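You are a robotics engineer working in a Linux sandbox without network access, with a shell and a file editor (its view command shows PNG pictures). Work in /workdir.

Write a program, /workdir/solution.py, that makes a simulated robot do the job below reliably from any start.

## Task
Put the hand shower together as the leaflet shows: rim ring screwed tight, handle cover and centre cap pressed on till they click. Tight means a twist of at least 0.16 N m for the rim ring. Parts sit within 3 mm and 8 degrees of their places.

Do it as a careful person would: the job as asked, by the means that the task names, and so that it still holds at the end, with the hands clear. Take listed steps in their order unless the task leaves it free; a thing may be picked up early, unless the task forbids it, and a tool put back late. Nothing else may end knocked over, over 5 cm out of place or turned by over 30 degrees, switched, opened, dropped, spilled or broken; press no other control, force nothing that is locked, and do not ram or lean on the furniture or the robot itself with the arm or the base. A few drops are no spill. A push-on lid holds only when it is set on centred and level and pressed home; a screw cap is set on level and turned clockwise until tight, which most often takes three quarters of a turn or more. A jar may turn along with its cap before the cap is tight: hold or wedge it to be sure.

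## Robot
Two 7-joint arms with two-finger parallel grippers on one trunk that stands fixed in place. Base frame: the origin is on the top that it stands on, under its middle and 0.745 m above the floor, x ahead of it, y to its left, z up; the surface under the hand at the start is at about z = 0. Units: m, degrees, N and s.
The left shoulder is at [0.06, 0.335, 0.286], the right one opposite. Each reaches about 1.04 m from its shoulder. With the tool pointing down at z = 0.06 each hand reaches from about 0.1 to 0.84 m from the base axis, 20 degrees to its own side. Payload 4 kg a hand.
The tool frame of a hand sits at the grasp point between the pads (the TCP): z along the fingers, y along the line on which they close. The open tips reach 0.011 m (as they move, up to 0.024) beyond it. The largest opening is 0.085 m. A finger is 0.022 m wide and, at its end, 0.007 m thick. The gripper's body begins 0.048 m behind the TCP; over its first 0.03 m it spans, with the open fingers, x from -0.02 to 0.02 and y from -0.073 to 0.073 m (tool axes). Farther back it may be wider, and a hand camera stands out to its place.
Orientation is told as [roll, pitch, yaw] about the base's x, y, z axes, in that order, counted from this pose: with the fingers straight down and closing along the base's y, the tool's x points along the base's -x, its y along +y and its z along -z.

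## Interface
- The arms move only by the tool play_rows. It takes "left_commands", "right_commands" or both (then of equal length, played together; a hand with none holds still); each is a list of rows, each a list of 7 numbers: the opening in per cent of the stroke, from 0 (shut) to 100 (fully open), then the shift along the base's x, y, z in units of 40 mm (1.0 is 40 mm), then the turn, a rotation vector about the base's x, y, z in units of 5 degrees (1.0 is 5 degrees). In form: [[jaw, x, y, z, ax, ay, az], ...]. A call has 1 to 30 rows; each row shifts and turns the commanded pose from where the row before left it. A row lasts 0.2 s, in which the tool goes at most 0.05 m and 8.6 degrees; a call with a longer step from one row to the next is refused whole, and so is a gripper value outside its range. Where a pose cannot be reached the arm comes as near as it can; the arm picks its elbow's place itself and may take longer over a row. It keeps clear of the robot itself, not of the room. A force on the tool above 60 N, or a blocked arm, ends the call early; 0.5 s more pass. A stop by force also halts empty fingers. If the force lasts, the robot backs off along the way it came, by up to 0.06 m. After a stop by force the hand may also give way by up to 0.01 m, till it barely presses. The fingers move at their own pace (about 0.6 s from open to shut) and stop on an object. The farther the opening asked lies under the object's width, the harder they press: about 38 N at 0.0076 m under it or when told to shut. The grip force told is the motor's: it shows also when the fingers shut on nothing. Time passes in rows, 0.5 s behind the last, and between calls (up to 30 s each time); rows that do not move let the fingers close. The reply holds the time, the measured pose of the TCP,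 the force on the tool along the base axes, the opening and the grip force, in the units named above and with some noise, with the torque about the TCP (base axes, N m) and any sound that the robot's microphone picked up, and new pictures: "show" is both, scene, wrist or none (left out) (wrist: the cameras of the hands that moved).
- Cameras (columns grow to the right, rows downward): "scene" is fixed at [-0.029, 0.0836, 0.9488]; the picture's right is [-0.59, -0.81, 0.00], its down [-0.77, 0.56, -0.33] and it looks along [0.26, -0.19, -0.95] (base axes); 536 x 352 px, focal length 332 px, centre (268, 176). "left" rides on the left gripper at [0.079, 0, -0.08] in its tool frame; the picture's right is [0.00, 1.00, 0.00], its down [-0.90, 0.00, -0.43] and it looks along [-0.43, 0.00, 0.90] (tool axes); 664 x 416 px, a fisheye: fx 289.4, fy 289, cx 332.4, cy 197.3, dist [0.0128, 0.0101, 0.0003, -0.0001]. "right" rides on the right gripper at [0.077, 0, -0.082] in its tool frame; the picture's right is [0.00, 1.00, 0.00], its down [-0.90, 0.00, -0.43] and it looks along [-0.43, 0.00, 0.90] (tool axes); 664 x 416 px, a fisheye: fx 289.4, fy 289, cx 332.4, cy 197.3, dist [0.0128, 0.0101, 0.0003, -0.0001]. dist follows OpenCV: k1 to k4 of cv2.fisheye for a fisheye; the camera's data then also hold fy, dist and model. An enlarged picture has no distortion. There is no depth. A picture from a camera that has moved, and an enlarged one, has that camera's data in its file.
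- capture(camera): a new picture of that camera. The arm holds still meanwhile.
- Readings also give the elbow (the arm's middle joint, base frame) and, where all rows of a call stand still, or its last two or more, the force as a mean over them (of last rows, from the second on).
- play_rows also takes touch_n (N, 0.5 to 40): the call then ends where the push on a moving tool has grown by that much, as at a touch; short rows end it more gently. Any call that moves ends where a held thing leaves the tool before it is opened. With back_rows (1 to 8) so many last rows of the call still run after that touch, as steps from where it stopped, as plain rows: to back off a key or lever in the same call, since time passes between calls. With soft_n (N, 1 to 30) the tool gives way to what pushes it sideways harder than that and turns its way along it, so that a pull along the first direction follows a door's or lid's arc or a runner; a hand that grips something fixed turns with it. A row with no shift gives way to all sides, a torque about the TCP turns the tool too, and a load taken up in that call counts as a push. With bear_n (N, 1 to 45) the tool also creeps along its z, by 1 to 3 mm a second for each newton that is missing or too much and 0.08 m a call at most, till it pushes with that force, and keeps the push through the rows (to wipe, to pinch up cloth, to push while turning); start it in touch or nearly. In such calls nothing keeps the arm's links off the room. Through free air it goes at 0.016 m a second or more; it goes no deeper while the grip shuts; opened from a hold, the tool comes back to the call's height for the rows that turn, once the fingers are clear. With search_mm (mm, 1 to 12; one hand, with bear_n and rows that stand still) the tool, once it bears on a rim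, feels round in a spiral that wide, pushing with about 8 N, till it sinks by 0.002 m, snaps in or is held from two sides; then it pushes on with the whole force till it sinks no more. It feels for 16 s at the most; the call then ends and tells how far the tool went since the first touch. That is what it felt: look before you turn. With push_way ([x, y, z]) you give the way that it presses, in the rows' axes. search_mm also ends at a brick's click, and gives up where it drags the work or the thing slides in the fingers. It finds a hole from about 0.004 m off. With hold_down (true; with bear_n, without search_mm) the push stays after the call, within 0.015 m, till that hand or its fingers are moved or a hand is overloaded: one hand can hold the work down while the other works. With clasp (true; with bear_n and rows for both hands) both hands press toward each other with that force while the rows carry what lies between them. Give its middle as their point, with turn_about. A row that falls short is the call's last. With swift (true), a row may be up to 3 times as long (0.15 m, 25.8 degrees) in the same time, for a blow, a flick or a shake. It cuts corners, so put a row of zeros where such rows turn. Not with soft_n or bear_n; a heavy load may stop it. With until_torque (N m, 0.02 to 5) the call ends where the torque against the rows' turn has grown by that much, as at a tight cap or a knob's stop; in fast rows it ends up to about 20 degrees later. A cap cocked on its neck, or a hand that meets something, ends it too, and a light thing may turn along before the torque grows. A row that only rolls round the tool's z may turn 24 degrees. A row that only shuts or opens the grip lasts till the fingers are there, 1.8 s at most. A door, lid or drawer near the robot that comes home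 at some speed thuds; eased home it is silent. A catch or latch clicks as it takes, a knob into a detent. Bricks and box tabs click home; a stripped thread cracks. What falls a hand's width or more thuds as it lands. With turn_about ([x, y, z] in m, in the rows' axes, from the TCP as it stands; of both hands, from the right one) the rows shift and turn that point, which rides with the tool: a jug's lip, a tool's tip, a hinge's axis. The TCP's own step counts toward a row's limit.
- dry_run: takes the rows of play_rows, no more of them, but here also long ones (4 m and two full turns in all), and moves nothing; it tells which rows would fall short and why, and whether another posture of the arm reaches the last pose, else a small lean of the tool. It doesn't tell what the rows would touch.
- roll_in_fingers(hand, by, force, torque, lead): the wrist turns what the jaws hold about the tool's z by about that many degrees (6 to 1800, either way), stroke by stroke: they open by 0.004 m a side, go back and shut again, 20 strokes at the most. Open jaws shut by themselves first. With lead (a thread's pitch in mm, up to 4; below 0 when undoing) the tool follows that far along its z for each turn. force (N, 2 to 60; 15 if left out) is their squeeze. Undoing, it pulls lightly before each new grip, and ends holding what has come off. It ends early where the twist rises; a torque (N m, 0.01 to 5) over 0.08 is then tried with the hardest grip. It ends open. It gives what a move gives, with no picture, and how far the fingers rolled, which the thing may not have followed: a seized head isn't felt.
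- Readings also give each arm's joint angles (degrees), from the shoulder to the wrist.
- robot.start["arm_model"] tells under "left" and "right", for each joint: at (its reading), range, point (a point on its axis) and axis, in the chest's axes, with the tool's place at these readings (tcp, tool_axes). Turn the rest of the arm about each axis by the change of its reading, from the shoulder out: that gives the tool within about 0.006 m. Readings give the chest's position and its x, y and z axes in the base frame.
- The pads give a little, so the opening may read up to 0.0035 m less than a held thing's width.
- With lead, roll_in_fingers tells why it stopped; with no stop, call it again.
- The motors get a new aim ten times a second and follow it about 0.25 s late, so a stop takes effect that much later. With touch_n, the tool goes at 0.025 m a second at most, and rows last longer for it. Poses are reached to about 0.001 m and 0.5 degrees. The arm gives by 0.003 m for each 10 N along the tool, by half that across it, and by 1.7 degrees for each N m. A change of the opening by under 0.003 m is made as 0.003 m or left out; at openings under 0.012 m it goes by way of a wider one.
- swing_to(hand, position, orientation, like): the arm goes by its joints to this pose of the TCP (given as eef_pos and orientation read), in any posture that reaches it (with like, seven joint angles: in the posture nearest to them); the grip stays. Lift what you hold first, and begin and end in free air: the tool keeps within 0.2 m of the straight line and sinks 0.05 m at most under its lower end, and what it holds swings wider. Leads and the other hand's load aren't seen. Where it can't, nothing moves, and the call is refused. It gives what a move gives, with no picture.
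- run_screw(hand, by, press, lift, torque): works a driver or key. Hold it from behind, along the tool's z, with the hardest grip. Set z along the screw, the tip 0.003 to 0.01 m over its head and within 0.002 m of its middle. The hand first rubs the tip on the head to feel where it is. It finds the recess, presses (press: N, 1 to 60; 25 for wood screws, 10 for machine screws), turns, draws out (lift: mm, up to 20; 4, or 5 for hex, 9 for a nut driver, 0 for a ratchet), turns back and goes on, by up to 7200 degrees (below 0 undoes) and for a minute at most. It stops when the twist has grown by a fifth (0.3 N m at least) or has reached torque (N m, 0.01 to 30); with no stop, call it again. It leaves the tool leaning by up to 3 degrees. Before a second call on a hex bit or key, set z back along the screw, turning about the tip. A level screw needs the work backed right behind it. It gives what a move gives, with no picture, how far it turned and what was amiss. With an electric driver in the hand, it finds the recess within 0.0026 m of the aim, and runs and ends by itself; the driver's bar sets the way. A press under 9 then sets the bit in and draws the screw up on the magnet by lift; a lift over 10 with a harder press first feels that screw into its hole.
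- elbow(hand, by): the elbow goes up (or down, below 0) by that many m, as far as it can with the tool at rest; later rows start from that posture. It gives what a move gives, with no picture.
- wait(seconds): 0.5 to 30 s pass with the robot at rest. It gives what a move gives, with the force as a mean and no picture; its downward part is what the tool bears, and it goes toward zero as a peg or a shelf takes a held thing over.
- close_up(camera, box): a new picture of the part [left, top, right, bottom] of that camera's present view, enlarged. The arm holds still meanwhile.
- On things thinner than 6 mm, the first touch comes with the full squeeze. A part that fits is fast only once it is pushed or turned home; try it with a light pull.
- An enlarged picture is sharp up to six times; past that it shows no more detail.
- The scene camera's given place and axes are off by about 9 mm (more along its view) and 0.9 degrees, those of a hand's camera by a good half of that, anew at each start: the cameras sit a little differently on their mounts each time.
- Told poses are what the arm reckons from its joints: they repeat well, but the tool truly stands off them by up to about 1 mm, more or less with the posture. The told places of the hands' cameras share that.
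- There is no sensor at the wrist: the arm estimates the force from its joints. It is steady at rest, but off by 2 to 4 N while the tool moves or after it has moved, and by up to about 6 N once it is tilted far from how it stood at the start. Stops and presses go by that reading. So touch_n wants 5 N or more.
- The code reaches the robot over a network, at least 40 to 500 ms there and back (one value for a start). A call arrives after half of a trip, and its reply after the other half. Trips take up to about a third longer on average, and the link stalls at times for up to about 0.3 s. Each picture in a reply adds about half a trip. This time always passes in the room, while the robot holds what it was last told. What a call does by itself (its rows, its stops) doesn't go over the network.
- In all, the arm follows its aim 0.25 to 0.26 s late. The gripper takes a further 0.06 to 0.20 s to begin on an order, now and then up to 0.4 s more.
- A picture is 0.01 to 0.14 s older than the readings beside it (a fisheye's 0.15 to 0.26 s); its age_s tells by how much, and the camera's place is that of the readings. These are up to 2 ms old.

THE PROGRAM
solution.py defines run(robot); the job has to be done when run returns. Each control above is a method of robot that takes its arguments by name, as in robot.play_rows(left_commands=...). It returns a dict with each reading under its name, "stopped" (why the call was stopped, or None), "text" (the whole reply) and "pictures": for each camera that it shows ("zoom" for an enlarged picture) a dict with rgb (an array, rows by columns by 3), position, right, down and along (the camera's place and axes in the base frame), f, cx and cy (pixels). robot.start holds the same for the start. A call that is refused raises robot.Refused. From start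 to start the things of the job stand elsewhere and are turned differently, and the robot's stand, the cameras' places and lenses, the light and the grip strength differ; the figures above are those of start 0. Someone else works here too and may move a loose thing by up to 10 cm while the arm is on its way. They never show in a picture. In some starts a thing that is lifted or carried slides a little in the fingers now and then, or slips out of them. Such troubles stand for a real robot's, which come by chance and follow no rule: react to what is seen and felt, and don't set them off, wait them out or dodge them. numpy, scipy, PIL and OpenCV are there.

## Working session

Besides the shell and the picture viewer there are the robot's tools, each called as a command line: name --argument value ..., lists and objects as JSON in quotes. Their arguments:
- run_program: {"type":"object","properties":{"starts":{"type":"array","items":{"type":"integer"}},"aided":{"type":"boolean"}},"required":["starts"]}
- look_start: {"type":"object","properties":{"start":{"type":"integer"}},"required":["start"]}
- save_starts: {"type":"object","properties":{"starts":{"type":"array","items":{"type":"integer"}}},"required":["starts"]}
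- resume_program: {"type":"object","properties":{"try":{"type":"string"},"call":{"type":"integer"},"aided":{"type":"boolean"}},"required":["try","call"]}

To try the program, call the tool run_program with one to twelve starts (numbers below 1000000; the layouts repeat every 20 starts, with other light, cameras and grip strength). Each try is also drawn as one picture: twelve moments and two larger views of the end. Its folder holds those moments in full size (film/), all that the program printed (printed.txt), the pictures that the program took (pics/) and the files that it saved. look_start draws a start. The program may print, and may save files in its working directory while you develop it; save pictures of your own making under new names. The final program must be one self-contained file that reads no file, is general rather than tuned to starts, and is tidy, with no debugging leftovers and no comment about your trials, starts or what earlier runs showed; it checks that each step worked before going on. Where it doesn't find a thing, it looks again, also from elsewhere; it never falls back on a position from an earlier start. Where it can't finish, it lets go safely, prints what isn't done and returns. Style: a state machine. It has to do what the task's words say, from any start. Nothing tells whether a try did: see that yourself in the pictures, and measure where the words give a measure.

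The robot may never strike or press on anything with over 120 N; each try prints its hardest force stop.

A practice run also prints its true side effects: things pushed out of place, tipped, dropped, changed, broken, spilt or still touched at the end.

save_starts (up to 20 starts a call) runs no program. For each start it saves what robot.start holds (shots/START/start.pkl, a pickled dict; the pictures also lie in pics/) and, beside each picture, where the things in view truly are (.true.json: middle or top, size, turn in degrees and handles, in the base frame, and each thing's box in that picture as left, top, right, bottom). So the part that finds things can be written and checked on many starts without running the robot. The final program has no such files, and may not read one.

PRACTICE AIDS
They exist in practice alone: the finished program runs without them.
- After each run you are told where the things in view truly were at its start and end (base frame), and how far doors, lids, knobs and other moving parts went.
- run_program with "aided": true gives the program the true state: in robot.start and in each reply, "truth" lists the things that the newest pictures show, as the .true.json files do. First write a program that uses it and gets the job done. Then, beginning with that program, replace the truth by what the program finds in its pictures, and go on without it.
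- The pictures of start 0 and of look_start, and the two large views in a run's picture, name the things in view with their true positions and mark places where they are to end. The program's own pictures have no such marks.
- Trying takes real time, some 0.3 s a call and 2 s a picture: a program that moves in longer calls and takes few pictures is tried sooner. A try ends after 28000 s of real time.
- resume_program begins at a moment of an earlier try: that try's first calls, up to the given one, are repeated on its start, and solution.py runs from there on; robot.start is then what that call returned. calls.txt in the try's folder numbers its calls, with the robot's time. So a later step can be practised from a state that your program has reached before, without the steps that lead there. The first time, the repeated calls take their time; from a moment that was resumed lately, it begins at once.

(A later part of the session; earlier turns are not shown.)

```bash
cd /workdir; cat src/40_things.py src/50_hand.py
```

```text
# ---------------------------------------------------------------- the things (mm)

def disc_patch(inner, outer, height, count=24):
    angles = np.linspace(0.0, 2 * np.pi, count, endpoint=False)
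    return np.array([[r * np.cos(a), r * np.sin(a), height] for r in np.linspace(inner, outer, 4) for a in angles]) * MM


def bar_patch(length, width, height):
    return np.array([[u, v, height] for u in np.linspace(-length, length, 24) for v in np.linspace(-width, width, 5)]) * MM


def slab(length, profile):
    return np.array([[u, side * v, z] for u in (-length, length) for side in (-1, 1) for v, z in profile], float)


@dataclass(frozen=True, eq=False)
class Kind:
    """A thing: how it looks, how it is held and where it belongs. Heights are those of its middle."""
    name: str
    shape: tuple            # its edges
    patch: np.ndarray       # points of its top ...
    shade: str              # ... which have this shade
    sure: float = 0.0       # the share of its edges that a good fit finds
    size: tuple = (0, 0, 0)
    depth: float = 0.0      # how far below its middle the fingertips go
    entry: float = 0.0      # the height at which it can first meet the body
    entered: float = 0.0    # below this it has found its way in
    seat: float = 0.0
    probe: float = 0.0      # the opening at which the fingertips feel its top
    clicks: bool = False
    patterned: bool = False     # its top has vanes, holes or nozzles, and its underside is plain
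    shaded: tuple = ()      # where they differ: its edges in the shadow of the hand, ...
    sloping: tuple = ()     # ... when it slopes, ...
    underside: tuple = ()   # ... and when it lies upside down

    @property
    def long(self):
        return self.size[0] > self.size[1]


BOARD = Kind('board', (Outline(slab(290, [(125, -0.1), (125, 0)]), 'board'),), bar_patch(270, 110, 0), 'board')
CARTRIDGE = Kind(
    'bead cartridge',
    (Outline(drum(8.45, 32, 39.3, axis=0), 'orange', 60), Outline(drum(8.45, -39.3, -32, axis=0), 'orange', 60),
     Outline(drum(7.5, -39.3, 39.3, axis=0), 'orange', 40)),
    bar_patch(37, 4, 7), 'orange', sure=0.45, size=(79, 17, 17), depth=4.0, entry=44.0, entered=29.0, seat=24.5)
COVER_ROOF = slab(40, [(12.7, 3.5), (11.7, 6), (9.7, 7)])
COVER = Kind(
    'handle cover', (Outline(COVER_ROOF, 'sky'),),
    bar_patch(36, 8, 7), 'sky', sure=0.7, size=(81, 26, 14), depth=4.0, entry=42.5, entered=36.5, seat=30.0,
    clicks=True, shaded=(Outline(COVER_ROOF, 'pale sky'),),
    underside=tuple(edge for side in (-1, 1) for edge in (
        Line((40 * side, 12.9 * side, 7), (-40 * side, 12.9 * side, 7), 'pale sky'), Line((-38, 9.7 * side, 7), (38, 9.7 * side, 7)),
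        Line((40.1 * side, -12.4, 7), (40.1 * side, -10.2, 7), count=6), Line((40.1 * side, 10.2, 7), (40.1 * side, 12.4, 7), count=6),
        Line((40.1 * side, -7, -4.2), (40.1 * side, 7, -4.2), count=14))))
WHEEL = Kind(
    'swirl wheel',
    (Outline(drum(23, -4, 3.6), 'blue'), Circle(21, 4, 'light', inward=True), Circle(4.8, 4, 'light', inward=True)),
    disc_patch(7, 20, 3), 'blue', sure=0.6, size=(46, 46, 8), depth=1.2, entry=58.5, entered=51.0, seat=22.0, probe=12.5,
    patterned=True)
SPREADER = Kind(
    'spreader plate',
    (Outline(drum(23.05, -3.6, 4), 'green'), Circle(23.1, 4, side=1), Circle(4.7, 3.8, 'light', inward=True)),
    disc_patch(7, 21, 4), 'green', sure=0.7, size=(46, 46, 8), depth=1.2, entry=58.5, entered=51.0, seat=30.0, probe=12.5,
    patterned=True)
NOZZLE = Kind(
    'nozzle plate', (Circle(22.95, 6), Circle(21.25, 6), Circle(7.25, 6), Circle(4.5, 5, 'light', inward=True)),
    disc_patch(7, 20, 6), 'grey', sure=0.7, size=(46, 46, 12), depth=3.0, entry=60.5, entered=53.0, seat=40.0, probe=16.0,
    patterned=True)
SEAL = Kind(
    'rim seal', (Outline(drum(30, -1, 1.4), 'red'), Circle(27, 0.5, 'red', inward=True)),
    disc_patch(28.2, 28.8, 1.5), 'orange', sure=0.6, size=(59, 59, 4), depth=2.3, entry=50.0, entered=51.0, seat=34.0)
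RING = Kind(
    'rim ring', (Circle(20.8, 6.3), Circle(28.3, 6.5), Circle(29.75, 4.3), Circle(29.8, -6.5, side=1)),
    disc_patch(22.5, 27, 6.5), 'grey', sure=0.65, size=(60, 60, 13), depth=3.0, entry=52.5, entered=49.0, seat=43.0, probe=43.0,
    sloping=(Outline(drum(29.8, -6.5, 4.5), 'any', 90), Circle(20.8, 6.3), Circle(28.3, 6.5), Circle(29.75, 4.3, side=1)),
    underside=(Circle(29.8, 6.3), Circle(27.2, 6.5), Circle(20.8, -4.5), Circle(29.75, -4.3, side=1)))
CAP_BODY = np.vstack([drum(8.95, -5.6, 4.1), drum(5.5, -6, 5.4)])
CAP = Kind(
    'centre cap', (Circle(9.05, 4.1, 'light'), Circle(9.1, -5.8, side=1)),
    disc_patch(1, 6, 5), 'grey', sure=0.8, size=(18, 18, 12), depth=3.0, entry=60.5, entered=56.0, seat=53.0,
    clicks=True, shaded=(Circle(9.05, 4.1), Circle(9.1, -5.8, side=1)),
    sloping=(Outline(CAP_BODY, 'any', 70), Circle(9.05, 4.1), Circle(9.05, 2, side=1)),
    underside=(Outline(-CAP_BODY, 'any', 70), Circle(5.4, 6), Circle(4.4, 5), Circle(8.8, 5.8, side=1), Circle(9.05, -2, side=1)))
PARTS = (CARTRIDGE, COVER, WHEEL, SPREADER, NOZZLE, SEAL, RING, CAP)

# The body's frame lies in the middle of the cup's rim, with the board's axes.
BOARD_TOP, RIM_TOP, WALL_TOP, STAND_TOP = 12 * MM, 44 * MM, 22 * MM, 22 * MM
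CUP_ON_BOARD, STAND_ON_BOARD, CHANNEL_ON_BODY = (-35, -20), (-225, -45), (96.3, 0)
SEAL_WALL_RADIUS, SEAL_WALL = 27.1 * MM, 4.5 * MM
POST = (Circle(4.03, 8.8, 'light'), Circle(2.85, 10.5))
OPEN_CUP = POST + (Circle(23.9, -1.2, 'light', inward=True), Circle(24.8, 0), Circle(26, 0),
                   Circle(26.85, -1.4, side=-1), Circle(30, -12, side=1))
RINGED_CUP = POST + (Circle(20.8, 5.3), Circle(28.3, 5.5), Circle(29.75, 3.3))
CHANNEL = (tuple(Line((-36, v, 0), (36, v, 0)) for v in (-12.9, -9.8, 9.8, 12.9))
           + tuple(Line((u, v - 0.9, 0), (u, v + 0.9, 0), count=8) for u in (-40.8, 40.8) for v in (-11.35, 11.35)))


def likeness(picture, kind, pose):
    """How well the patch of a thing at this pose has its shade, from 0 to 1."""
    return float(sample(picture.shade(kind.shade), picture.project(pose.carry(kind.patch))).mean())


class Plan(Picture):
    """A level plane in a picture, as seen from straight above."""

    def __init__(self, picture, frame, half, pitch):
        self.frame, self.pitch = frame, pitch
        self.middle = np.rint(np.array(half) / pitch)
        columns, rows = np.meshgrid(*(np.arange(2 * n + 1) for n in self.middle))
        self.points = frame.carry(np.stack([columns - self.middle[0], self.middle[1] - rows, 0 * rows], axis=-1) * pitch)
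        self.place = frame.centre + [0.0, 0.0, 1000.0]
        self.shown = picture.shows(picture.project(self.points))
        self.rgb = (picture.colours(self.points) * self.shown[..., None]).astype(np.float32)
        self.tint, self.shades = np.ones(3), {}

    def distance(self, xy):
        return np.linalg.norm(self.points[..., :2] - xy[:2], axis=2)

    def project(self, points):
        return self.middle + self.frame.local(points)[..., :2] * [1.0, -1.0] / self.pitch

    def gather(self, image, pixels, values):
        """At each place, the mean of the image times the values, at these pixels counted from the middle."""
        offsets = np.rint(pixels - self.middle).astype(int)
        size = np.abs(offsets).max()
        total = 0.0
        for channel in range(image.shape[2]):
            kernel = np.zeros((2 * size + 1, 2 * size + 1), np.float32)
            np.add.at(kernel, (offsets[:, 1] + size, offsets[:, 0] + size), values[:, channel])
            total += cv2.filter2D(image[..., channel].astype(np.float32), -1, kernel, borderType=cv2.BORDER_CONSTANT)
        return total / len(pixels)

    def blot(self, kind, allowed):
        """The middle of the largest patch of a thing's shade, however the thing lies. None if there is none."""
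        shade = self.shade(kind.shade)[..., 0] * (allowed & self.shown)
        mass = blurred(shade, 0.4 * kind.size[0] * MM / self.pitch)
        peak = self.points[np.unravel_index(mass.argmax(), mass.shape)]
        weights = shade * (self.distance(peak) < 0.65 * kind.size[0] * MM)
        if weights.sum() * (self.pitch / MM) ** 2 < 0.35 * kind.size[0] * kind.size[2]:
            return None
        return np.tensordot(weights, self.points, 2)[:2] / weights.sum()

    def search(self, kind, yaws, allowed=True, count=3):
        """The likeliest places of a thing, best first, as (score, xy, yaw)."""
        fields = {name: edge_field(self.shade(name), 1.3, name != 'any') for name in {e.shade for e in kind.shape}}
        maps = []
        for yaw in yaws:
            pose = Pose.flat(self.frame.centre, self.frame.centre[2], yaw)
            edges = []
            for edge in kind.shape:
                _, pixels, normals = traced(self, edge, pose)
                if len(pixels):
                    edges.append(self.gather(fields[edge.shade], pixels, keyed(normals, edge.shade)))
            patch = self.gather(self.shade(kind.shade), self.project(pose.carry(kind.patch)), np.ones((len(kind.patch), 1)))
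            maps.append(np.maximum(np.mean(edges, axis=0), 0.0) * patch * allowed)
        score, turned = np.max(maps, axis=0), np.argmax(maps, axis=0)
        found = []
        for _ in range(count):
            place = np.unravel_index(score.argmax(), score.shape)
            found.append((float(score[place]), self.points[place][:2], float(yaws[turned[place]])))
            score[self.distance(self.points[place]) < 25 * MM] = 0.0
        return found


def turned(pose, angles, axis=(0.0, 0.0, 1.0)):
    return [Pose(pose.centre, Rotation.from_rotvec(np.multiply(axis, a), degrees=True) * pose.turn) for a in angles]


def pattern(picture, kind, pose):
    """How much the brightness varies round that face of a disc which the picture shows."""
    face = np.copysign(kind.size[2] / 2, pose.local(picture.place)[2])
    light = sample(picture.shade('light'), picture.project(pose.carry(disc_patch(11, 17, face, 120)))).reshape(-1, 120)
    return float(np.abs(light - gaussian_filter1d(light, 4, mode='wrap')).mean(axis=1).max())


def facing(picture, pose):
    """The cosine of the angle between a thing's up direction and the way to the camera."""
    eye = pose.local(picture.place)
    return eye[2] / np.linalg.norm(eye)


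def either_side(pictures, kind, shape, fit):
    """Runs the fit for the thing's top and for its underside, and returns the one that the pictures show."""
    sighting = fit(shape)
    if kind.underside:
        other = fit(kind.underside)
        overturned = other.support + 0.22 * (kind is CAP and facing(pictures[0], other.pose) > 0.7) > sighting.support
        sighting = other if overturned else sighting
    else:
        picture = max(pictures, key=lambda option: abs(facing(option, sighting.pose)))
        overturned = kind.patterned and (pattern(picture, kind, sighting.pose) > 0.06) != (facing(picture, sighting.pose) > 0)
    return replace(sighting, pose=Pose(sighting.pose.centre, sighting.pose.turn * about_z(0.0, (180.0 * overturned, 0.0))))


def fit_flat(picture, kind, guess):
    """Fits a thing that lies level at the guessed height."""
    def fit(shape):
        rough = sweep([picture], shape, turned(guess, range(-12, 13, 3) if kind.long else [0]), 18, 1.0)
        rough = sweep([picture], shape, turned(rough, range(-2, 3) if kind.long else [0]), 3, 0.3)
        return settle([picture], shape, rough, (2, 2, 0, 0, 0, 3 if kind.long else 0), (0.8, 0.5))

    return either_side([picture], kind, kind.shape, fit)


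def fit_tilted(pictures, kind, guess, possible):
    """Fits a thing at any height and slope, from pictures taken from different places."""
    if kind.long:
        slopes = [Pose(guess.centre, about_z(guess.yaw + turn, (roll, pitch))) for turn, pitch, roll
                  in product(range(-12, 13, 6), range(-36, 37, 12), (0,) if kind is CARTRIDGE else (0, -40, 40))]
    else:
        slopes = [guess] + [pose for tilt in range(15, 91, 15) for a in np.linspace(0, 360, 6 + tilt // 5, endpoint=False)
                            for pose in turned(guess, [tilt], at(way(a), 0.0))]
    poses = [pose for slope in slopes for pose in along_sight(pictures[0], slope, range(-42, 19, 6))]
    spread = (5, 5, 5, 20 * (kind is COVER), 15, 8) if kind.long else (5, 5, 5, 15, 15, 0)

    def fit(shape):
        starts = {}
        for rough in ranked(pictures, shape, poses, 15, 1.25 if kind is CAP else 1.9):
            slope = (round(rough.tilt / 15), round(bearing(rough.up) / 60) % 6 * (rough.tilt > 5))
            if slope not in starts and len(starts) < 20 and (possible(rough) or not starts):
                starts[slope] = rough
        sightings = [settle(pictures, shape, rough, spread, (2.5, 1.5, 1.0, 0.7, 0.5), rough.turn) for rough in starts.values()]
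        return max((replace(one, support=one.support * possible(one.pose)) for one in sightings), key=lambda one: one.support)

    return either_side(pictures, kind, kind.sloping or kind.shape, fit)


# ---------------------------------------------------------------- the hands

STROKE = 85.3 * MM
REACH = (0.243, 0.715)
ELBOW_ROOM = 0.172
WRIST = 0.334       # from the fingertips to the wrist
HIGH_Z = 0.36
TRAVEL_Z = 0.105
CLEAR_Z = 0.07
TOUCH = 6.0         # N
TIGHT = 0.4         # N m
PITCH = 2.0         # mm


def tip_length(gap):
    """How far the fingertips reach beyond the TCP at this opening."""
    return np.sqrt(0.0571 ** 2 - (gap / 2 - 0.0049) ** 2) - 0.0322


class Hand:
    """One arm with the tool pointing down, or leaning. Its `tool` frame has x toward the camera and z up."""

    def __init__(self, robot, side):
        self.robot, self.side = robot, side
        self.sign = 1.0 if side == 'left' else -1.0
        self.shoulder = np.array([0.06, 0.335 * self.sign])
        self.jaw, self.lean = 100.0, UPRIGHT
        self.snapped = False
        self.parked = False
        self.mount, self.tint = None, None
        self.read(robot.start)
        self.resync()
        self.lens = Picture(robot.start['pictures'][side])
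        self.eye = self.tool.local(self.lens.place)
        self.eye_axes = self.tool.turn.inv().as_matrix() @ self.lens.axes

    def read(self, reply):
        self.text = reply['text']
        self.place = np.array(reply[self.side + '_eef_pos'], float)
        told = Rotation.from_euler('xyz', reply[self.side + '_orientation'], degrees=True)
        self.turn = told * about_z(180.0)
        self.tool = Pose(self.place, self.turn)
        self.push = reply[self.side + '_contact_force'][2]
        self.gap = reply[self.side + '_finger_gap']
        self.snapped = self.snapped or bool(re.search(r'heard:.*(snap|click)', self.text))

    def resync(self):
        self.aim, self.aim_turn = self.place.copy(), self.turn

    def refresh(self):
        """Reads the arm anew, as it may have moved in a call that failed."""
        self.read(self.robot.wait(seconds=0.5))
        self.resync()

    def trim(self):
        """In free air, takes the measured height for the commanded one: stops at a touch let the two drift apart."""
        if abs(self.place[2] - self.aim[2]) > MM:
            self.aim[2] = self.place[2]

    @property
    def heading(self):
        return self.tool.yaw

    @property
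    def tips(self):
        return self.place[2] - tip_length(self.gap)

    def span(self, xy):
        return float(np.linalg.norm(xy[:2] - self.shoulder))

    def azimuth(self, xy):
        return bearing(xy[:2] - self.shoulder)

    def roll(self, xy, heading):
        """The wrist's turn from its middle, where the camera points away from the shoulder."""
        return wrap(heading - self.azimuth(xy))

    def within(self, xy, near=REACH[0], far=REACH[1]):
        """The nearest place that lies in this band around the shoulder."""
        return self.shoulder + np.clip(self.span(xy), near, far) * way(self.azimuth(xy))

    def aloof(self, xy):
        """The nearest place where the hand can turn without meeting the other arm."""
        other = self.shoulder * [1.0, -1.0]
        return other + max(np.linalg.norm(xy[:2] - other), ELBOW_ROOM) * way(bearing(xy[:2] - other))

    def play(self, poses, **options):
        """Runs through (place, turn) poses, one a row. Returns why it ended early, or None.

        From a pose that is out of reach it backs off a little the way it came.
        """
        trail = [(self.aim.copy(), self.aim_turn)] + poses
        for first in range(0, len(poses), 30):
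            start, rows = self.aim.copy(), []
            for place, turn in poses[first:first + 30]:
                spin = (turn * self.aim_turn.inv()).as_rotvec(degrees=True)
                rows.append([float(x) for x in (self.jaw, *((place - self.aim) / 0.04), *(spin / 5.0))])
                self.aim, self.aim_turn = np.array(place, float), turn
            reply = self.robot.play_rows(**{self.side + '_commands': rows}, **options)
            self.read(reply)
            line, short = self.aim - start, re.search(r'out of reach.*?row (\d+)', self.text)
            if "lies on the row's line" in self.text and np.linalg.norm(line) > 0:
                line /= np.linalg.norm(line)
                self.aim = start + line * ((self.place - start) @ line)
                return reply['stopped']
            if reply['stopped'] or short:
                self.resync()
                if not reply['stopped']:
                    self.play(trail[:first + int(short.group(1))][::-1][:min(3, len(poses) - 1)])
                return reply['stopped'] or 'out of reach'
        return None

    def move(self, xy=None, z=None, heading=None, gap=None, lean=None, step=0.035, rest=0, **options):
        """A straight move that bends round the shoulders; the wrist turns the way that keeps it off its limit."""
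        goal = at(self.aim if xy is None else xy, self.aim[2] if z is None else z)
        if gap is not None:
            self.jaw = float(np.clip(100.0 * gap / STROKE, 0.0, 100.0))
        if lean is not None:
            self.lean = lean
        angles = self.aim_turn.as_euler('ZYX', degrees=True)
        now, leaning = angles[0], angles[:0:-1]
        swing, tip = 0.0, self.lean - leaning
        if heading is not None:
            swing = (wrap(self.azimuth(goal) - self.azimuth(self.aim))
                     + self.roll(goal, heading) - self.roll(self.aim, now))
        nearest = min(self.span(self.aim), self.span(goal), REACH[0] + 0.02)
        route = [(*self.aim, 0.0)]
        for share in np.linspace(0.0, 1.0, 60):
            place = self.aim + (goal - self.aim) * share
            bent = self.within(place, nearest, np.inf)
            route.append((*(bent if heading is None else self.aloof(bent)), place[2], share))
        route = np.array(route + [(*goal, 1.0)])
        legs = np.diff(route, axis=0)
        rows = np.maximum(np.linalg.norm(legs[:, :3], axis=1) / step, legs[:, 3] * (abs(swing) + np.abs(tip).sum()) / 8.3)
        marks = np.cumsum(np.append(0.0, rows + 1e-9))
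        stops = interp1d(marks, route, axis=0)(np.linspace(0.0, marks[-1], 1 + int(max(1, np.ceil(marks[-1] - 1e-3))))[1:])
        poses = [(stop[:3], about_z(now + swing * stop[3], leaning + tip * stop[3])) for stop in stops]
        return self.play(poses + poses[-1:] * rest, **options)

    def arrive(self, xy, z):
        """A short move, repeated with the remaining miss added until the hand is over the place."""
        stop = self.move(xy, z, step=0.012, rest=1)
        for _ in range(4):
            miss = xy - self.place[:2]
            if stop or (np.linalg.norm(miss) < 0.25 * MM and abs(z - self.place[2]) <= MM):
                break
            self.trim()
            stop = self.move(self.aim[:2] + miss, z, rest=1)
        return stop

    def lower(self, z, step=1.5 * MM, force=TOUCH):
        """Goes down to this height, or till it touches. Returns whether it touched."""
        return bool(self.move(z=z, step=step, touch_n=force))

    def grip(self, gap):
        return self.move(gap=gap, rest=3)

    def screw(self, degrees):
        """Turns what lies between the fingers along the ring's thread. Returns how far they rolled."""
        self.read(self.robot.roll_in_fingers(hand=self.side, by=degrees, force=25.0, torque=TIGHT * (1 + (degrees < 0)),
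                                             lead=float(np.copysign(PITCH, degrees))))
        self.resync()
        self.jaw = min(100.0, 100.0 * self.gap / STROKE) * (degrees > 0)
        return abs(float(re.search(r'fingers rolled: (-?[\d.]+)', self.text).group(1)))

    def swing(self, xy, heading):
        """Goes by the joints to a high pose, with the elbow up and in the arm's own plane."""
        span, rise, upper, fore = self.span(xy), HIGH_Z + 0.0235, 0.4208, 0.3143
        far = np.hypot(span, rise)
        elbow = np.degrees(np.arccos(np.clip((far ** 2 - upper ** 2 - fore ** 2) / (2 * upper * fore), -1, 1)))
        lean = np.degrees(np.arctan2(span, rise)
                          - np.arccos(np.clip((far ** 2 + upper ** 2 - fore ** 2) / (2 * upper * far), -1, 1)))
        like = (-self.sign * self.azimuth(xy), lean, 0.0, elbow, 0.0, 180.0 - lean - elbow,
                -self.sign * self.roll(xy, heading))
        self.read(self.robot.swing_to(hand=self.side, position=[float(x) for x in at(xy, HIGH_Z)],
                                      orientation=[0.0, 0.0, float(wrap(heading + 180.0))],
                                      like=[float(q) for q in like]))
        self.aim, self.aim_turn, self.lean = at(xy, HIGH_Z), about_z(heading), UPRIGHT
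        if np.linalg.norm(self.place - self.aim) > 4 * MM:
            self.resync()
        self.parked = False

    def park(self):
        if not self.parked:
            self.move(self.within(self.aim, far=0.6), HIGH_Z)
            outward = 50.0 * self.sign
            self.swing(self.shoulder + 0.32 * way(outward), outward)
            self.parked = True

    def view(self, centre=None, radius=None):
        """A picture of the whole view, or an enlarged one of a ball in the room."""
        if centre is None:
            return Picture(self.robot.capture(camera=self.side)['pictures'][self.side], self.mount, self.tint)
        lens = self.lens
        lens.told_place, lens.told_axes = self.tool.carry(self.eye), self.turn.as_matrix() @ self.eye_axes
        lens.correct(self.mount)
        middle = lens.project(centre)
        half = max(lens.f * np.arctan(radius / np.linalg.norm(centre - lens.place)), 40.0)
        size = np.array(lens.rgb.shape[1::-1])
        low = np.clip(middle - half, 0, size - 60)
        high = np.clip(middle + half, low + 60, size)
        reply = self.robot.close_up(camera=self.side, box=[int(x) for x in (*low, *high)])
        return Picture(reply['pictures']['zoom'], self.mount, self.tint)
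```

```bash
cd /workdir; cat src/60_plan.py
```

```text
# ---------------------------------------------------------------- choosing grasps

LEVEL = 4.0     # a part that slopes more than this is laid flat before it is put in
STEEP = 50.0    # and one that slopes more than this is turned upright on the way
FORWARD = 25.0  # how far the hand can lean toward its camera


def stones(pose, start, end, radius, top):
    """Upright round obstacles as rows of (x, y, radius, top), along a line (mm) in the pose's frame."""
    count = 1 + int(np.hypot(*np.subtract(end, start)) / max(radius / 2, 4))
    return [(*pose.xy(*place), radius * MM, top * MM) for place in np.linspace(start, end, count)]


def fixtures(board, ringed, stand):
    """The body with its pegs, the seal's stand, the cradle, the board's edge, the leaflet and the robot's columns."""
    body = Pose.flat(board.xy(*CUP_ON_BOARD), 0.0, board.yaw)
    posts = [(body, (0, 0), 30.3, 50 if ringed else 36), (body, (0, 0), 27.2, 46), (body, (0, 0), 4.5, 55)]
    posts += [(board, STAND_ON_BOARD, 28.7, 22)] * stand
    posts += [(body, (u, side * v), 4.5, 29) for u, v in ((-21.5, 28), (21.5, 28), (143, 19)) for side in (-1, 1)]
    posts += [(board, (u, v), 3, 20) for u in (181, 248.6) for v in (54.5, 75.5)]
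    posts += [(Pose.flat((0.0, 0.0), 0.0), place, 55, 1000) for place in ((0, 0), (60, 335), (60, -335))]
    found = [stone for pose, place, radius, top in posts for stone in stones(pose, place, place, radius, top)]
    found += stones(body, (30, 0), (140, 0), 14, 37)
    for side in (-1, 1):
        found += stones(board, (-280, 115 * side), (280, 115 * side), 10, 12)
        found += stones(board, (280 * side, -115), (280 * side, 115), 10, 12)
    for height in range(20, 280, 30):
        found += stones(board, (-215, 162 + height / 2), (215, 162 + height / 2), 25, height + 15)
    return found


def half_height(kind, turn):
    """How far a part that is turned like this reaches above and below its middle."""
    x, y, z = np.abs(turn.as_matrix()[2]) * kind.size * MM / 2
    return z + (x + y if kind.long else np.hypot(x, y))


def footprint(kind, pose):
    length, width, _ = kind.size
    half = (length - width) / 2
    return stones(pose, (-half, 0), (half, 0), width / 2 + 2 * kind.long, (pose.centre[2] + half_height(kind, pose.turn)) / MM)


def room_at(points, obstacles):
    """The least level distance from any of the points to an obstacle that rises above it."""
    distances = cdist(points[:, :2], obstacles[:, :2]) - obstacles[:, 2]
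    return distances[points[:, 2:] < obstacles[:, 3]].min(initial=np.inf)


@lru_cache(maxsize=None)
def hand_points(inner, outer):
    """Points under the fingers, the gripper's body, its camera and the wrist, counted from the fingertips."""
    tiers = [(-11, 11, inner, outer + 7, 0), (-12, 12, inner, outer + 15, 7), (-20, 20, inner, outer + 33, 27),
             (-20, 20, 0, 73, 66), (0, 105, 0, 40, 73), (-40, 40, 0, 50, 100)]
    tiers += [(-50, 50, 0, 50, height) for height in range(150, 400, 60)]
    points = []
    for back, front, near, far, height in tiers:
        xs, ys = (np.linspace(a, b, 2 + int((b - a) / (6 + height / 5))) for a, b in ((back, front), (near, far)))
        points += [(x, side * y, height) for x, y, side in product(xs, ys, (-1, 1))]
    return np.array(points) * MM


@dataclass
class Grasp:
    """Where the fingertips go, and how the hand stands."""
    xy: np.ndarray
    heading: float
    tips: float
    width: float
    cost: float = 0.0
    lean: tuple = UPRIGHT
    hand: Hand = None

    @property
    def opening(self):
        return self.width + (6.5 if self.lean[0] else 11.5 if self.width < 10 * MM else 9) * MM

    @property
    def frame(self):
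        return Pose(at(self.xy, self.tips), about_z(self.heading, self.lean))

    @property
    def place(self):
        """Where the TCP goes."""
        return self.frame.carry(np.array([0.0, 0.0, tip_length(self.width)]))

    def crowding(self, obstacles):
        points = hand_points(round(self.width / 2 / MM + 1.5), round(self.opening / 2 / MM))
        return crowding(room_at(self.frame.carry(points), obstacles))

    def strain(self, hand):
        wrist = self.frame.carry(np.array([0.0, 0.0, WRIST]))
        if self.lean == UPRIGHT or hand.span(self.place) < REACH[0]:
            return strain(hand, self.place, self.heading)
        return strain(hand, wrist, self.heading, 0.64) + (hand.roll(wrist, self.heading) / 45) ** 2


def wall_grasps(pose, on_stand):
    """The ways to pinch the seal's wall: high up if it slopes, and leaning where the stand's spigot fills it."""
    found, top = [], pose.centre[2] + SEAL_WALL_RADIUS * np.sin(np.radians(pose.tilt))
    for angle, side in product(range(0, 360, 15), (-1, 1)):
        wall = pose.carry(at(SEAL_WALL_RADIUS * way(angle), 0.0))
        along = pose.turn.apply(at(way(angle - 90 * side), 0.0))
        grasp = Grasp(wall[:2], bearing(along), max(wall[2] - SEAL.depth * MM, STAND_TOP * on_stand), SEAL_WALL)
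        if pose.tilt > LEVEL:
            grasp.cost = (top - wall[2]) / MM / (0.3 if on_stand else 3.0) + (along[2] / 0.3) ** 2
        elif on_stand:
            grasp.xy = wall[:2] - 0.9 * MM * way(bearing(wall - pose.centre))
            grasp.tips, grasp.lean = STAND_TOP - 2 * MM, (-35.0 * side, 0.0)
        found.append(grasp)
    return found


def long_grasps(kind, pose):
    """The ways to take a long part across its length: near its middle, or near its front end to turn it over."""
    axis = pose.turn.apply([MM, 0.0, 0.0])
    across = np.abs(pose.turn.inv().apply(at(way(pose.yaw + 90), 0.0))) @ kind.size * MM
    width = kind.size[1] * MM if kind is CARTRIDGE else across
    best = 28 * (pose.tilt > 135)
    return [Grasp(pose.centre[:2] + side * shift * axis[:2], pose.yaw + 90 - 90 * side,
                  pose.centre[2] + side * shift * axis[2] + (higher - kind.depth) * MM, width, ((shift - best) / 10) ** 2 + higher)
            for side, shift, higher in product((1, -1), range(-28, 29, 7), (0, 2.5 if kind is CARTRIDGE else 5.8))]


def end_grasps(pose):
    """The ways to take the cartridge by its flat ends, for where it has rolled up against something."""
    return [Grasp(pose.centre[:2] + shift * MM * way(pose.yaw + 90), pose.yaw + turn, pose.centre[2] + higher * MM,
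                  CARTRIDGE.size[0] * MM, 20 + higher + abs(shift) / 2)
            for turn, shift, higher in product((90, -90), (-4, 0, 4), (-4, 4))]


def round_grasps(kind, pose):
    """The ways to take a round part across a diameter that is about level; a steep one, also higher up."""
    radius, thickness, tilt, slant = kind.size[0] * MM / 2, kind.size[2] * MM, np.radians(pose.tilt), pose.slant
    downhill = bearing(pose.up) if slant > LEVEL else 0.0
    uphill = at(-np.cos(tilt) * way(downhill), np.sin(tilt))
    found = []
    for skew, share in product(range(0, 360, 10), (0.0, 0.25, 0.5) if slant > 30 else (0.0,)):
        slope = np.arcsin(np.sin(tilt) * abs(np.sin(np.radians(skew))))
        if slope < np.radians(22):
            place = pose.centre + (share * radius - 3 * MM * (10 < slant <= 30)) * uphill
            low = place[2] - radius * np.sin(slope)
            width = 2 * radius * np.cos(slope) * np.sqrt(1 - (0.6 * share) ** 2) + thickness * np.sin(slope) / 2
            above = low + thickness / 2 * abs(np.cos(tilt)) - BOARD_TOP
            cost = (np.degrees(slope) / 5) ** 2 + (16 if slant > STEEP else 30) * share + (slant > 10) * max(4 - above / MM, 0.0) ** 2
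            found.append(Grasp(place[:2], downhill + skew, low - max(kind.depth, 3.0 * (slant > 10)) * MM, width, cost))
    if thickness > 10 * MM and slant <= 30:
        found += [replace(grasp, tips=grasp.tips + 5.8 * MM, cost=grasp.cost + 6) for grasp in found]
    return found


def overhang(up):
    """How far a part's top has tipped toward the hand's camera, from -120 to 240."""
    return (bearing((up[2], up[0])) + 120.0) % 360.0 - 120.0


def turning(kind, pose, grasp):
    """The grasp as it suits a steep part: with room for the hand to tip back, and leaning forward if it has far to go."""
    up = about_z(grasp.heading).inv().apply(pose.up)
    if abs(up[1]) > 0.7:
        return grasp
    if overhang(up) < 110:
        return replace(grasp, cost=grasp.cost + 40 * (overhang(up) < 0))
    back = 5 * MM * (kind.size[2] < 10)
    return replace(grasp, xy=grasp.xy - back * way(grasp.heading), tips=grasp.tips + 2.6 * MM, lean=(0.0, FORWARD),
                   cost=grasp.cost + 40 * (overhang(up) > 186))


def grasps(kind, pose, on_stand):
    if kind is SEAL:
        return wall_grasps(pose, on_stand)
    found = (long_grasps if kind.long else round_grasps)(kind, pose)
    if kind is CARTRIDGE:
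        return found + end_grasps(pose) * (pose.tilt <= LEVEL)
    return [turning(kind, pose, grasp) for grasp in found] if pose.tilt > STEEP else found


def dip(lean, gap):
    """How far the fingertips have to stay above the board for the rest of the hand to be clear of it."""
    points = hand_points(0, round(gap / 2 / MM))
    return (0.08 * points[:, 2] - about_z(0.0, lean).apply(points)[:, 2]).max() + MM


def righting(kind, held, gap):
    """The hand's lean at which a part that it holds like this settles upright.

    Where the board leaves no room for that, a thick disc is stood on its edge, to be turned on from there.
    """
    if abs(held.up[1]) > max(abs(held.up[0]), 0.7):
        return float(np.copysign(45.0, held.up[1])), 0.0
    slope = overhang(held.up)
    for pitch in np.arange(np.clip(np.copysign(25.0, slope) - slope, -85.0, FORWARD), FORWARD + 1):
        turn = about_z(0.0, (0.0, pitch))
        below = half_height(kind, turn * held.turn) - turn.apply(held.centre + [0.0, 0.0, tip_length(gap)])[2]
        if pitch > -45 or dip((0.0, pitch), gap) - below < 12 * MM:
            return 0.0, float(90.0 - slope if kind in (NOZZLE, RING) and 66 < slope + pitch < 90 else pitch)


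def strain(hand, xy, heading, easy=0.68):
    """How awkward a pose is for the arm; infinite where it is out of reach."""
    span, roll = hand.span(xy), abs(hand.roll(xy, heading))
    if not REACH[0] <= span <= REACH[1] or roll > 160:
        return np.inf
    cramped = max(0.27 - span, span - easy, np.linalg.norm(hand.aloof(xy) - xy[:2]))
    return (cramped / 0.015) ** 2 + (roll / 90) ** 2 + (max(roll - 120, 0.0) / 10) ** 2


def crowding(room):
    return (max(7 * MM - room, 0.0) / (2 * MM)) ** 2 + (30.0 if room < 0 else 0.0)
```

```bash
cd /workdir; sed -n 1,345p src/70_job.py
```

```text
# ---------------------------------------------------------------- the job

class State(Enum):
    FIND_BOARD = auto()
    SURVEY = auto()
    APPROACH = auto()
    PICK = auto()
    SET_ASIDE = auto()
    ALIGN = auto()
    INSERT = auto()
    TIGHTEN = auto()
    PRESS = auto()
    CHECK = auto()
    CHECK_SEAL = auto()
    RECOVER = auto()
    FINISH = auto()


class Trouble(Exception):
    """A step did not go as it should."""


MISFITS = (ValueError, RuntimeError, cv2.error)     # what a fit raises on a picture that makes no sense
TROUBLE_LIMIT = 14
VISIT_LIMIT = 150
SEATED = 2.2 * MM
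MISSING = -3.0 * MM
TIP_GIVE = 0.8 * MM
VIEWS = ((0, -30, 0.31), (0, 20, 0.34), (-230, 60, 0.30), (230, 60, 0.30))     # u and v (mm) and height


class Job:
    """One method for each state; each returns the state that follows."""

    def __init__(self, robot):
        self.robot = robot
        self.hands = [Hand(robot, 'left'), Hand(robot, 'right')]
        self.hand = self.hands[0]
        self.todo = list(PARTS)
        self.body = None        # the cup's rim, with the board's axes
        self.lying = {}         # where each loose part was last seen
        self.grasp = None
        self.held = None        # the held part's pose in the tool's frame
        self.held_gap = 0.0
        self.begin_part()

    def begin_part(self):
        self.visits = self.troubles = self.looks = self.misses = self.presses = self.asides = 0
        self.handled = False    # it has been lifted
        self.placed = False     # it has been let into its place
        self.screwed = False    # it is screwed tight
        self.rejected = False   # it is at its place, but does not sit right
        self.refuted = []       # places where the part was thought to lie and didn't
        self.blocked = []       # grasps that didn't work
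        self.taken = []         # places where something stood in the way

    def run(self):
        state = State.FIND_BOARD
        while state is not State.FINISH:
            self.visits += 1
            try:
                state = getattr(self, state.name.lower())()
            except (Trouble, self.robot.Refused, *MISFITS) as trouble:
                print(f'{self.kind.name}: {trouble}')
                self.troubles += 1
                state = State.RECOVER
            if self.troubles > TROUBLE_LIMIT or self.visits > VISIT_LIMIT:
                state = State.FINISH
        self.finish()

    # -- what is known

    @property
    def kind(self):
        return self.todo[0]

    @property
    def board(self):
        return Pose.flat(self.body.xy(*np.negative(CUP_ON_BOARD)), 0.0, self.body.yaw)

    @property
    def cup_shape(self):
        return OPEN_CUP if RING in self.todo else RINGED_CUP

    @property
    def seat(self):
        """Where the present part belongs."""
        xy = self.body.xy(*CHANNEL_ON_BODY) if self.kind.long else self.body.centre
        return Pose(at(xy, self.kind.seat * MM), self.body.turn)

    def seat_heading(self, hand):
        """Along the handle for long parts; for round ones near the present heading, with the wrist at ease."""
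        xy = self.seat.centre
        if self.kind.long:
            return min((self.body.yaw, self.body.yaw + 180), key=lambda heading: abs(hand.roll(xy, heading)))
        return hand.azimuth(xy) + float(np.clip(hand.roll(xy, hand.heading), -45, 45))

    def seat_strain(self, hand):
        return strain(hand, self.seat.centre, self.seat_heading(hand))

    def placer(self):
        """The hand that suits the seat."""
        return min(self.hands, key=lambda hand: self.seat_strain(hand) + 5.0 * (hand is not self.hand))

    def obstacles(self, stand=True):
        others = [stone for kind, pose in self.lying.items() if kind is not self.kind for stone in footprint(kind, pose)]
        return np.array(fixtures(self.board, RING not in self.todo, stand) + others + self.taken)

    def on_stand(self, pose):
        return self.kind is SEAL and np.linalg.norm(pose.centre[:2] - self.board.xy(*STAND_ON_BOARD)) < 15 * MM

    def on_seat(self, pose):
        return np.linalg.norm((pose.centre - self.seat.centre)[:2]) < 15 * MM

    def outside(self, xy):
        """How far this place lies beyond the board's edge."""
        return (np.abs(self.board.local(at(xy, 0.0))[:2]) - [0.29, 0.125]).max()

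    def beside_body(self, points):
        """How far these places lie beyond the body's outline."""
        u, v, _ = np.moveaxis(self.body.local(points), -1, 0)
        return np.minimum(np.hypot(u, v) - 31 * MM, np.maximum(np.abs(u - 0.1) - 0.072, np.abs(v) - 17 * MM))

    def rests(self, guess):
        """The heights at which the present part's middle may rest level at about this place."""
        if self.on_stand(guess):
            return [STAND_TOP]
        if self.on_seat(guess):
            return [guess.centre[2]]
        outside = self.outside(guess.centre)
        floors = [BOARD_TOP] * bool(outside < 12 * MM) + [0.0] * bool(outside > -5 * MM)
        return [floor + self.kind.size[2] * MM / 2 for floor in floors]

    @property
    def clicked(self):
        return any(hand.snapped for hand in self.hands)

    def possible(self, pose):
        """Whether the present part can lie like this: not in the table or the board, nor in the filled cup."""
        kind = self.kind
        floor = BOARD_TOP * (self.outside(pose.centre) < -kind.size[0] * MM / 2)
        if pose.centre[2] - half_height(kind, pose.turn) < floor - 5 * MM:
            return False
        u, v, z = self.body.local(pose.carry(kind.patch)).T
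        return NOZZLE in self.todo or not np.any((np.hypot(u, v) < (30 if kind is CAP else 24) * MM) & (z < -3 * MM))

    def holding(self):
        return self.held is not None and self.hand.gap > max(self.held_gap - 5 * MM, self.held_gap / 2)

    # -- moving

    def go(self, *place, **options):
        """A move through free air that has to arrive, with the held part still there."""
        for _ in range(3):
            stop = self.hand.move(*place, **options)
            self.confirm_hold()
            if stop is None:
                self.hand.trim()
                return
            if 'left the tool' not in stop:
                break
        raise Trouble(f'the move ended early ({stop})')

    def confirm_hold(self):
        if self.held is not None and not self.holding():
            self.held = None
            raise Trouble('it slipped out of the fingers')

    def rise(self, gap=None):
        """Goes straight up till the fingers and what they hold are above everything on the board."""
        hand, z = self.hand, TRAVEL_Z
        if gap is not None:
            hand.grip(gap)
        if self.held is not None:
            z = max(z, CLEAR_Z + half_height(self.kind, hand.turn * self.held.turn) - hand.turn.apply(self.held.centre)[2])
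        self.go(z=max(z, hand.aim[2]), step=0.02)
        if hand.lean != UPRIGHT and (self.held is None or hand.lean[1] < 0):
            self.go(lean=UPRIGHT)

    def look_from(self, xy, z, heading, **options):
        """Brings the hand to rest as near to this viewpoint as the arm allows."""
        far = min(REACH[1], np.sqrt(0.72 ** 2 - (z + 0.03) ** 2))
        self.go(self.hand.aloof(self.hand.within(xy, REACH[0] + 0.01, far)), z, heading, rest=2, **options)

    def use(self, hand):
        """Makes this the working hand, with the other one out of the way and its camera calibrated."""
        if hand is not self.hand or hand.parked:
            self.hand.park()
            self.hand = hand
            hand.swing(hand.within(self.body.centre, far=0.6), hand.azimuth(self.body.centre))
        if hand.mount is None:
            self.calibrate()

    def calibrate(self):
        """Finds the camera's true place on the hand from views of the cup with the wrist turned."""
        hand, shape, cup = self.hand, self.cup_shape, self.body
        ahead = hand.azimuth(cup.centre)
        self.look_from(cup.centre[:2] - 0.06 * way(ahead), 0.19, ahead, gap=STROKE)
        pictures = [hand.view(cup.centre, 0.075)]
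        board = np.median(pictures[0].colours(cup.carry(disc_patch(42, 60, -32))) / pictures[0].tint, axis=0)
        hand.tint = BOARD_COLOUR / (board / board.sum())
        cup = sweep(pictures, shape, along_sight(pictures[0], cup, (-10, 0, 10)), 40, 1.2)
        sight = cup.centre - pictures[0].place
        cup = Pose(cup.centre + sight * (RIM_TOP - cup.centre[2]) / sight[2], cup.turn)
        for roll in (-85, 0, 85):
            self.look_from(cup.centre[:2], 0.09, ahead + roll)
            pictures.append(hand.view(cup.centre, 0.05))
        mount, sighting = bundle(pictures, shape, cup)
        if sighting.support < 0.5:
            self.body = None
            raise Trouble('the shower body is not where the board has it')
        hand.mount, self.body = mount, sighting.pose

    # -- the states

    def find_board(self):
        """Looks for the board from high up, and then for the body on it."""
        hand = self.hand
        for other in self.hands:
            if not other.parked:
                other.move(other.within(other.aim, far=0.6), HIGH_Z)
        next(other for other in self.hands if other is not hand).park()
        for place, heading in (((0.30, -0.05), 20.0), ((0.36, 0.12), 0.0), ((0.33, -0.16), -20.0)):
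            hand.swing(hand.within(np.array(place) * [1.0, hand.sign], far=0.6), heading * hand.sign)
            hand.move(rest=2)
            seen, found = hand.view(), []
            for green in (0.96, 1.0, 1.04):
                picture = seen.tinted((1.0, green, 1.0))
                plan = Plan(picture, Pose.flat((0.35, 0.0), BOARD_TOP), (0.55, 0.65), 5 * MM)
                found.append((*plan.search(BOARD, np.arange(0.0, 180.0, 3.0), count=1)[0], picture))
            score, xy, yaw, picture = max(found, key=lambda option: option[0])
            if score > 0.4:
                yaw += 180.0 * (way(yaw + 90) @ xy < 0)
                board = settle([picture], BOARD.shape, Pose.flat(xy, BOARD_TOP, yaw), (10, 10, 0, 0, 0, 3), (10, 5, 3)).pose
                self.body = Pose.flat(board.xy(*CUP_ON_BOARD), RIM_TOP, board.yaw)
                self.calibrate()
                return State.SURVEY if self.held is None else State.ALIGN
        raise Trouble('the board is not in view')

    def survey(self):
        """Looks down on the whole board for the loose parts, from another place each time that one is missed."""
        self.use(self.hand)
        board, kind, view = self.board, self.kind, self.looks % len(VIEWS)
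        self.look_from(board.xy(*VIEWS[view][:2]), VIEWS[view][2], board.yaw + 90, gap=STROKE)
        plan = Plan(self.hand.view(), Pose.flat(board.centre, 0.02, board.yaw), (0.44, 0.3), MM)
        for part in [kind] if view else self.todo:
            self.find_lying(plan, part)
        if kind not in self.lying and (self.handled or self.troubles):
            self.find_fallen(plan)
        if kind in self.lying:
            return State.APPROACH
        self.looks += 1
        if self.looks % len(VIEWS) == 0:
            self.refuted = []
        if self.handled:
            return State.CHECK
        raise Trouble('it is not in view')

    def find_lying(self, plan, part):
        """Notes where a part lies about level on the board or beside it."""
        u, v, _ = np.moveaxis(self.board.local(plan.points), -1, 0)
        reached = [(span > REACH[0]) & (span < REACH[1]) for span in (plan.distance(hand.shoulder) for hand in self.hands)]
        masks = [(v < 0.15) | (np.abs(u) > 0.2), np.any(reached, axis=0), plan.distance(np.zeros(2)) > 0.08,
                 part.long | (self.beside_body(plan.points) > -9 * MM)]
        masks += [plan.distance(xy) > 15 * MM for xy in self.refuted if part is self.kind]
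        yaws = self.body.yaw + np.arange(0.0, 180.0, 7.5) if part.long else [0.0]
        self.lying.pop(part, None)
        for score, xy, yaw in plan.search(part, yaws, np.all(masks, axis=0)):
            pose = Pose.flat(xy, BOARD_TOP + part.size[2] * MM / 2, yaw)
            on_board = self.outside(xy) < 10 * MM * (part is not CAP)
            if score > (0.45 if part.shade == 'grey' else 0.18) and (on_board or self.confirm(part, pose)):
                self.lying[part] = pose
                return

    def find_fallen(self, plan):
        """Notes where the present part may have fallen: at a patch of its shade, or on its seat, where it would not show."""
        kind = self.kind
        u, v, _ = np.abs(np.moveaxis(self.board.local(plan.points), -1, 0))
        masks = [u < 0.31, v < 0.147] + [plan.distance(xy) > 20 * MM for xy in self.refuted]
        masks += [plan.distance(pose.centre) > (part.size[0] / 2 + 2) * MM for part, pose in self.lying.items()
                  if part.shade == kind.shade]
        if kind.shade == 'grey':
            masks += [u < 0.285, v < 0.12, (self.beside_body(plan.points) > 0) | (len(self.refuted) > 3)]
        xy = plan.blot(kind, np.all(masks, axis=0))
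        untried = self.handled and all(np.linalg.norm(old - self.seat.centre[:2]) > MM for old in self.refuted)
        if untried and (xy is None or self.refuted):
            self.lying[kind] = self.seat
        elif xy is not None:
            yaw = plan.search(kind, np.arange(0.0, 180.0, 7.5), plan.distance(xy) < 10 * MM, 1)[0][2] if kind.long else 0.0
            self.lying[kind] = Pose.flat(xy, 0.03, yaw)

    def confirm(self, part, guess):
        """Whether an enlarged picture from afar shows this part beside the board. On the board's edge it may slope."""
        picture = self.hand.view(guess.centre, part.size[0] * MM / 2 + 0.03)
        sighting = fit_flat(picture, part, Pose.flat(guess.centre, part.size[2] * MM / 2, guess.yaw))
        strict = part.shade == 'grey' or self.outside(guess.centre) > part.size[0] * MM / 2
        return likeness(picture, part, sighting.pose) > 0.5 and sighting.support > (0.9 if strict else 0.3) * part.sure

    def choose_grasp(self, pose):
        kind, on_stand = self.kind, self.on_stand(pose)
        obstacles, best = self.obstacles(stand=not on_stand), None
        for grasp in grasps(kind, pose, on_stand):
            tight = replace(grasp, tips=max(grasp.tips, (pose.slant > 10) * 13 * MM)).crowding(obstacles)
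            for hand in self.hands:
                cost = grasp.cost + tight + grasp.strain(hand) + min(self.seat_strain(hand), 15.0)
                cost += (wrap(grasp.heading - hand.heading) / 120) ** 2 if hand is self.hand else 5.0
                cost += sum(20.0 if old.hand is hand else 10.0 for old in self.blocked
                            if np.linalg.norm(old.xy - grasp.xy) < 12 * MM and abs(wrap(2 * (old.heading - grasp.heading))) < 50)
                if cost < (best.cost if best else np.inf):
                    best = replace(grasp, cost=cost, hand=hand)
        if best is None:
            raise Trouble('it lies out of reach')
        return best

    def inspect(self, guess):
        """The part's pose, from where the hand is and, unless it lies level, from a second place. None if it isn't there."""
        hand, kind = self.hand, self.kind
        picture = hand.view(guess.centre, kind.size[0] * MM / 2 + 0.028)
        level = max((fit_flat(picture, kind, Pose.flat(guess.centre, z, guess.yaw)) for z in self.rests(guess)),
                    key=lambda sighting: sighting.support)
        seen = likeness(picture, kind, level.pose)
        if level.support >= kind.sure and seen > 0.5:
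            return level.pose
        if seen < 0.25 and not self.handled:
            return None
        if self.troubles % 2:
            self.look_from(hand.aim, TRAVEL_Z + 0.01, hand.heading - np.copysign(60.0, hand.roll(hand.aim, hand.heading)))
        else:
            aside = way(hand.heading + 90) * np.sign(way(hand.heading + 90) @ (self.body.centre - hand.aim)[:2] + 1e-9)
            self.look_from(hand.aim[:2] + 0.05 * aside - 0.02 * way(hand.heading), TRAVEL_Z + 0.01, hand.heading)
        start = level.pose if seen > 0.6 and self.possible(level.pose) and guess.slant < STEEP else guess
        second = hand.view(start.centre, kind.size[0] * MM / 2 + 0.035)
        tilted = fit_tilted([picture, second], kind, Pose.flat(start.centre, start.centre[2], start.yaw), self.possible)
        fits, seen = tilted.support / kind.sure, likeness(second, kind, tilted.pose)
        return tilted.pose if (fits >= 1 and seen > 0.25) or (fits >= (0.8 if kind is RING else 0.7) and seen > 0.5) else None

    def approach(self):
        """Goes over the part with the hand that suits it, and looks at it closely."""
        kind = self.kind
        if kind not in self.lying:
            return State.CHECK if self.placed else State.SURVEY
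        guess = self.lying[kind]
        grasp = self.choose_grasp(guess)
```

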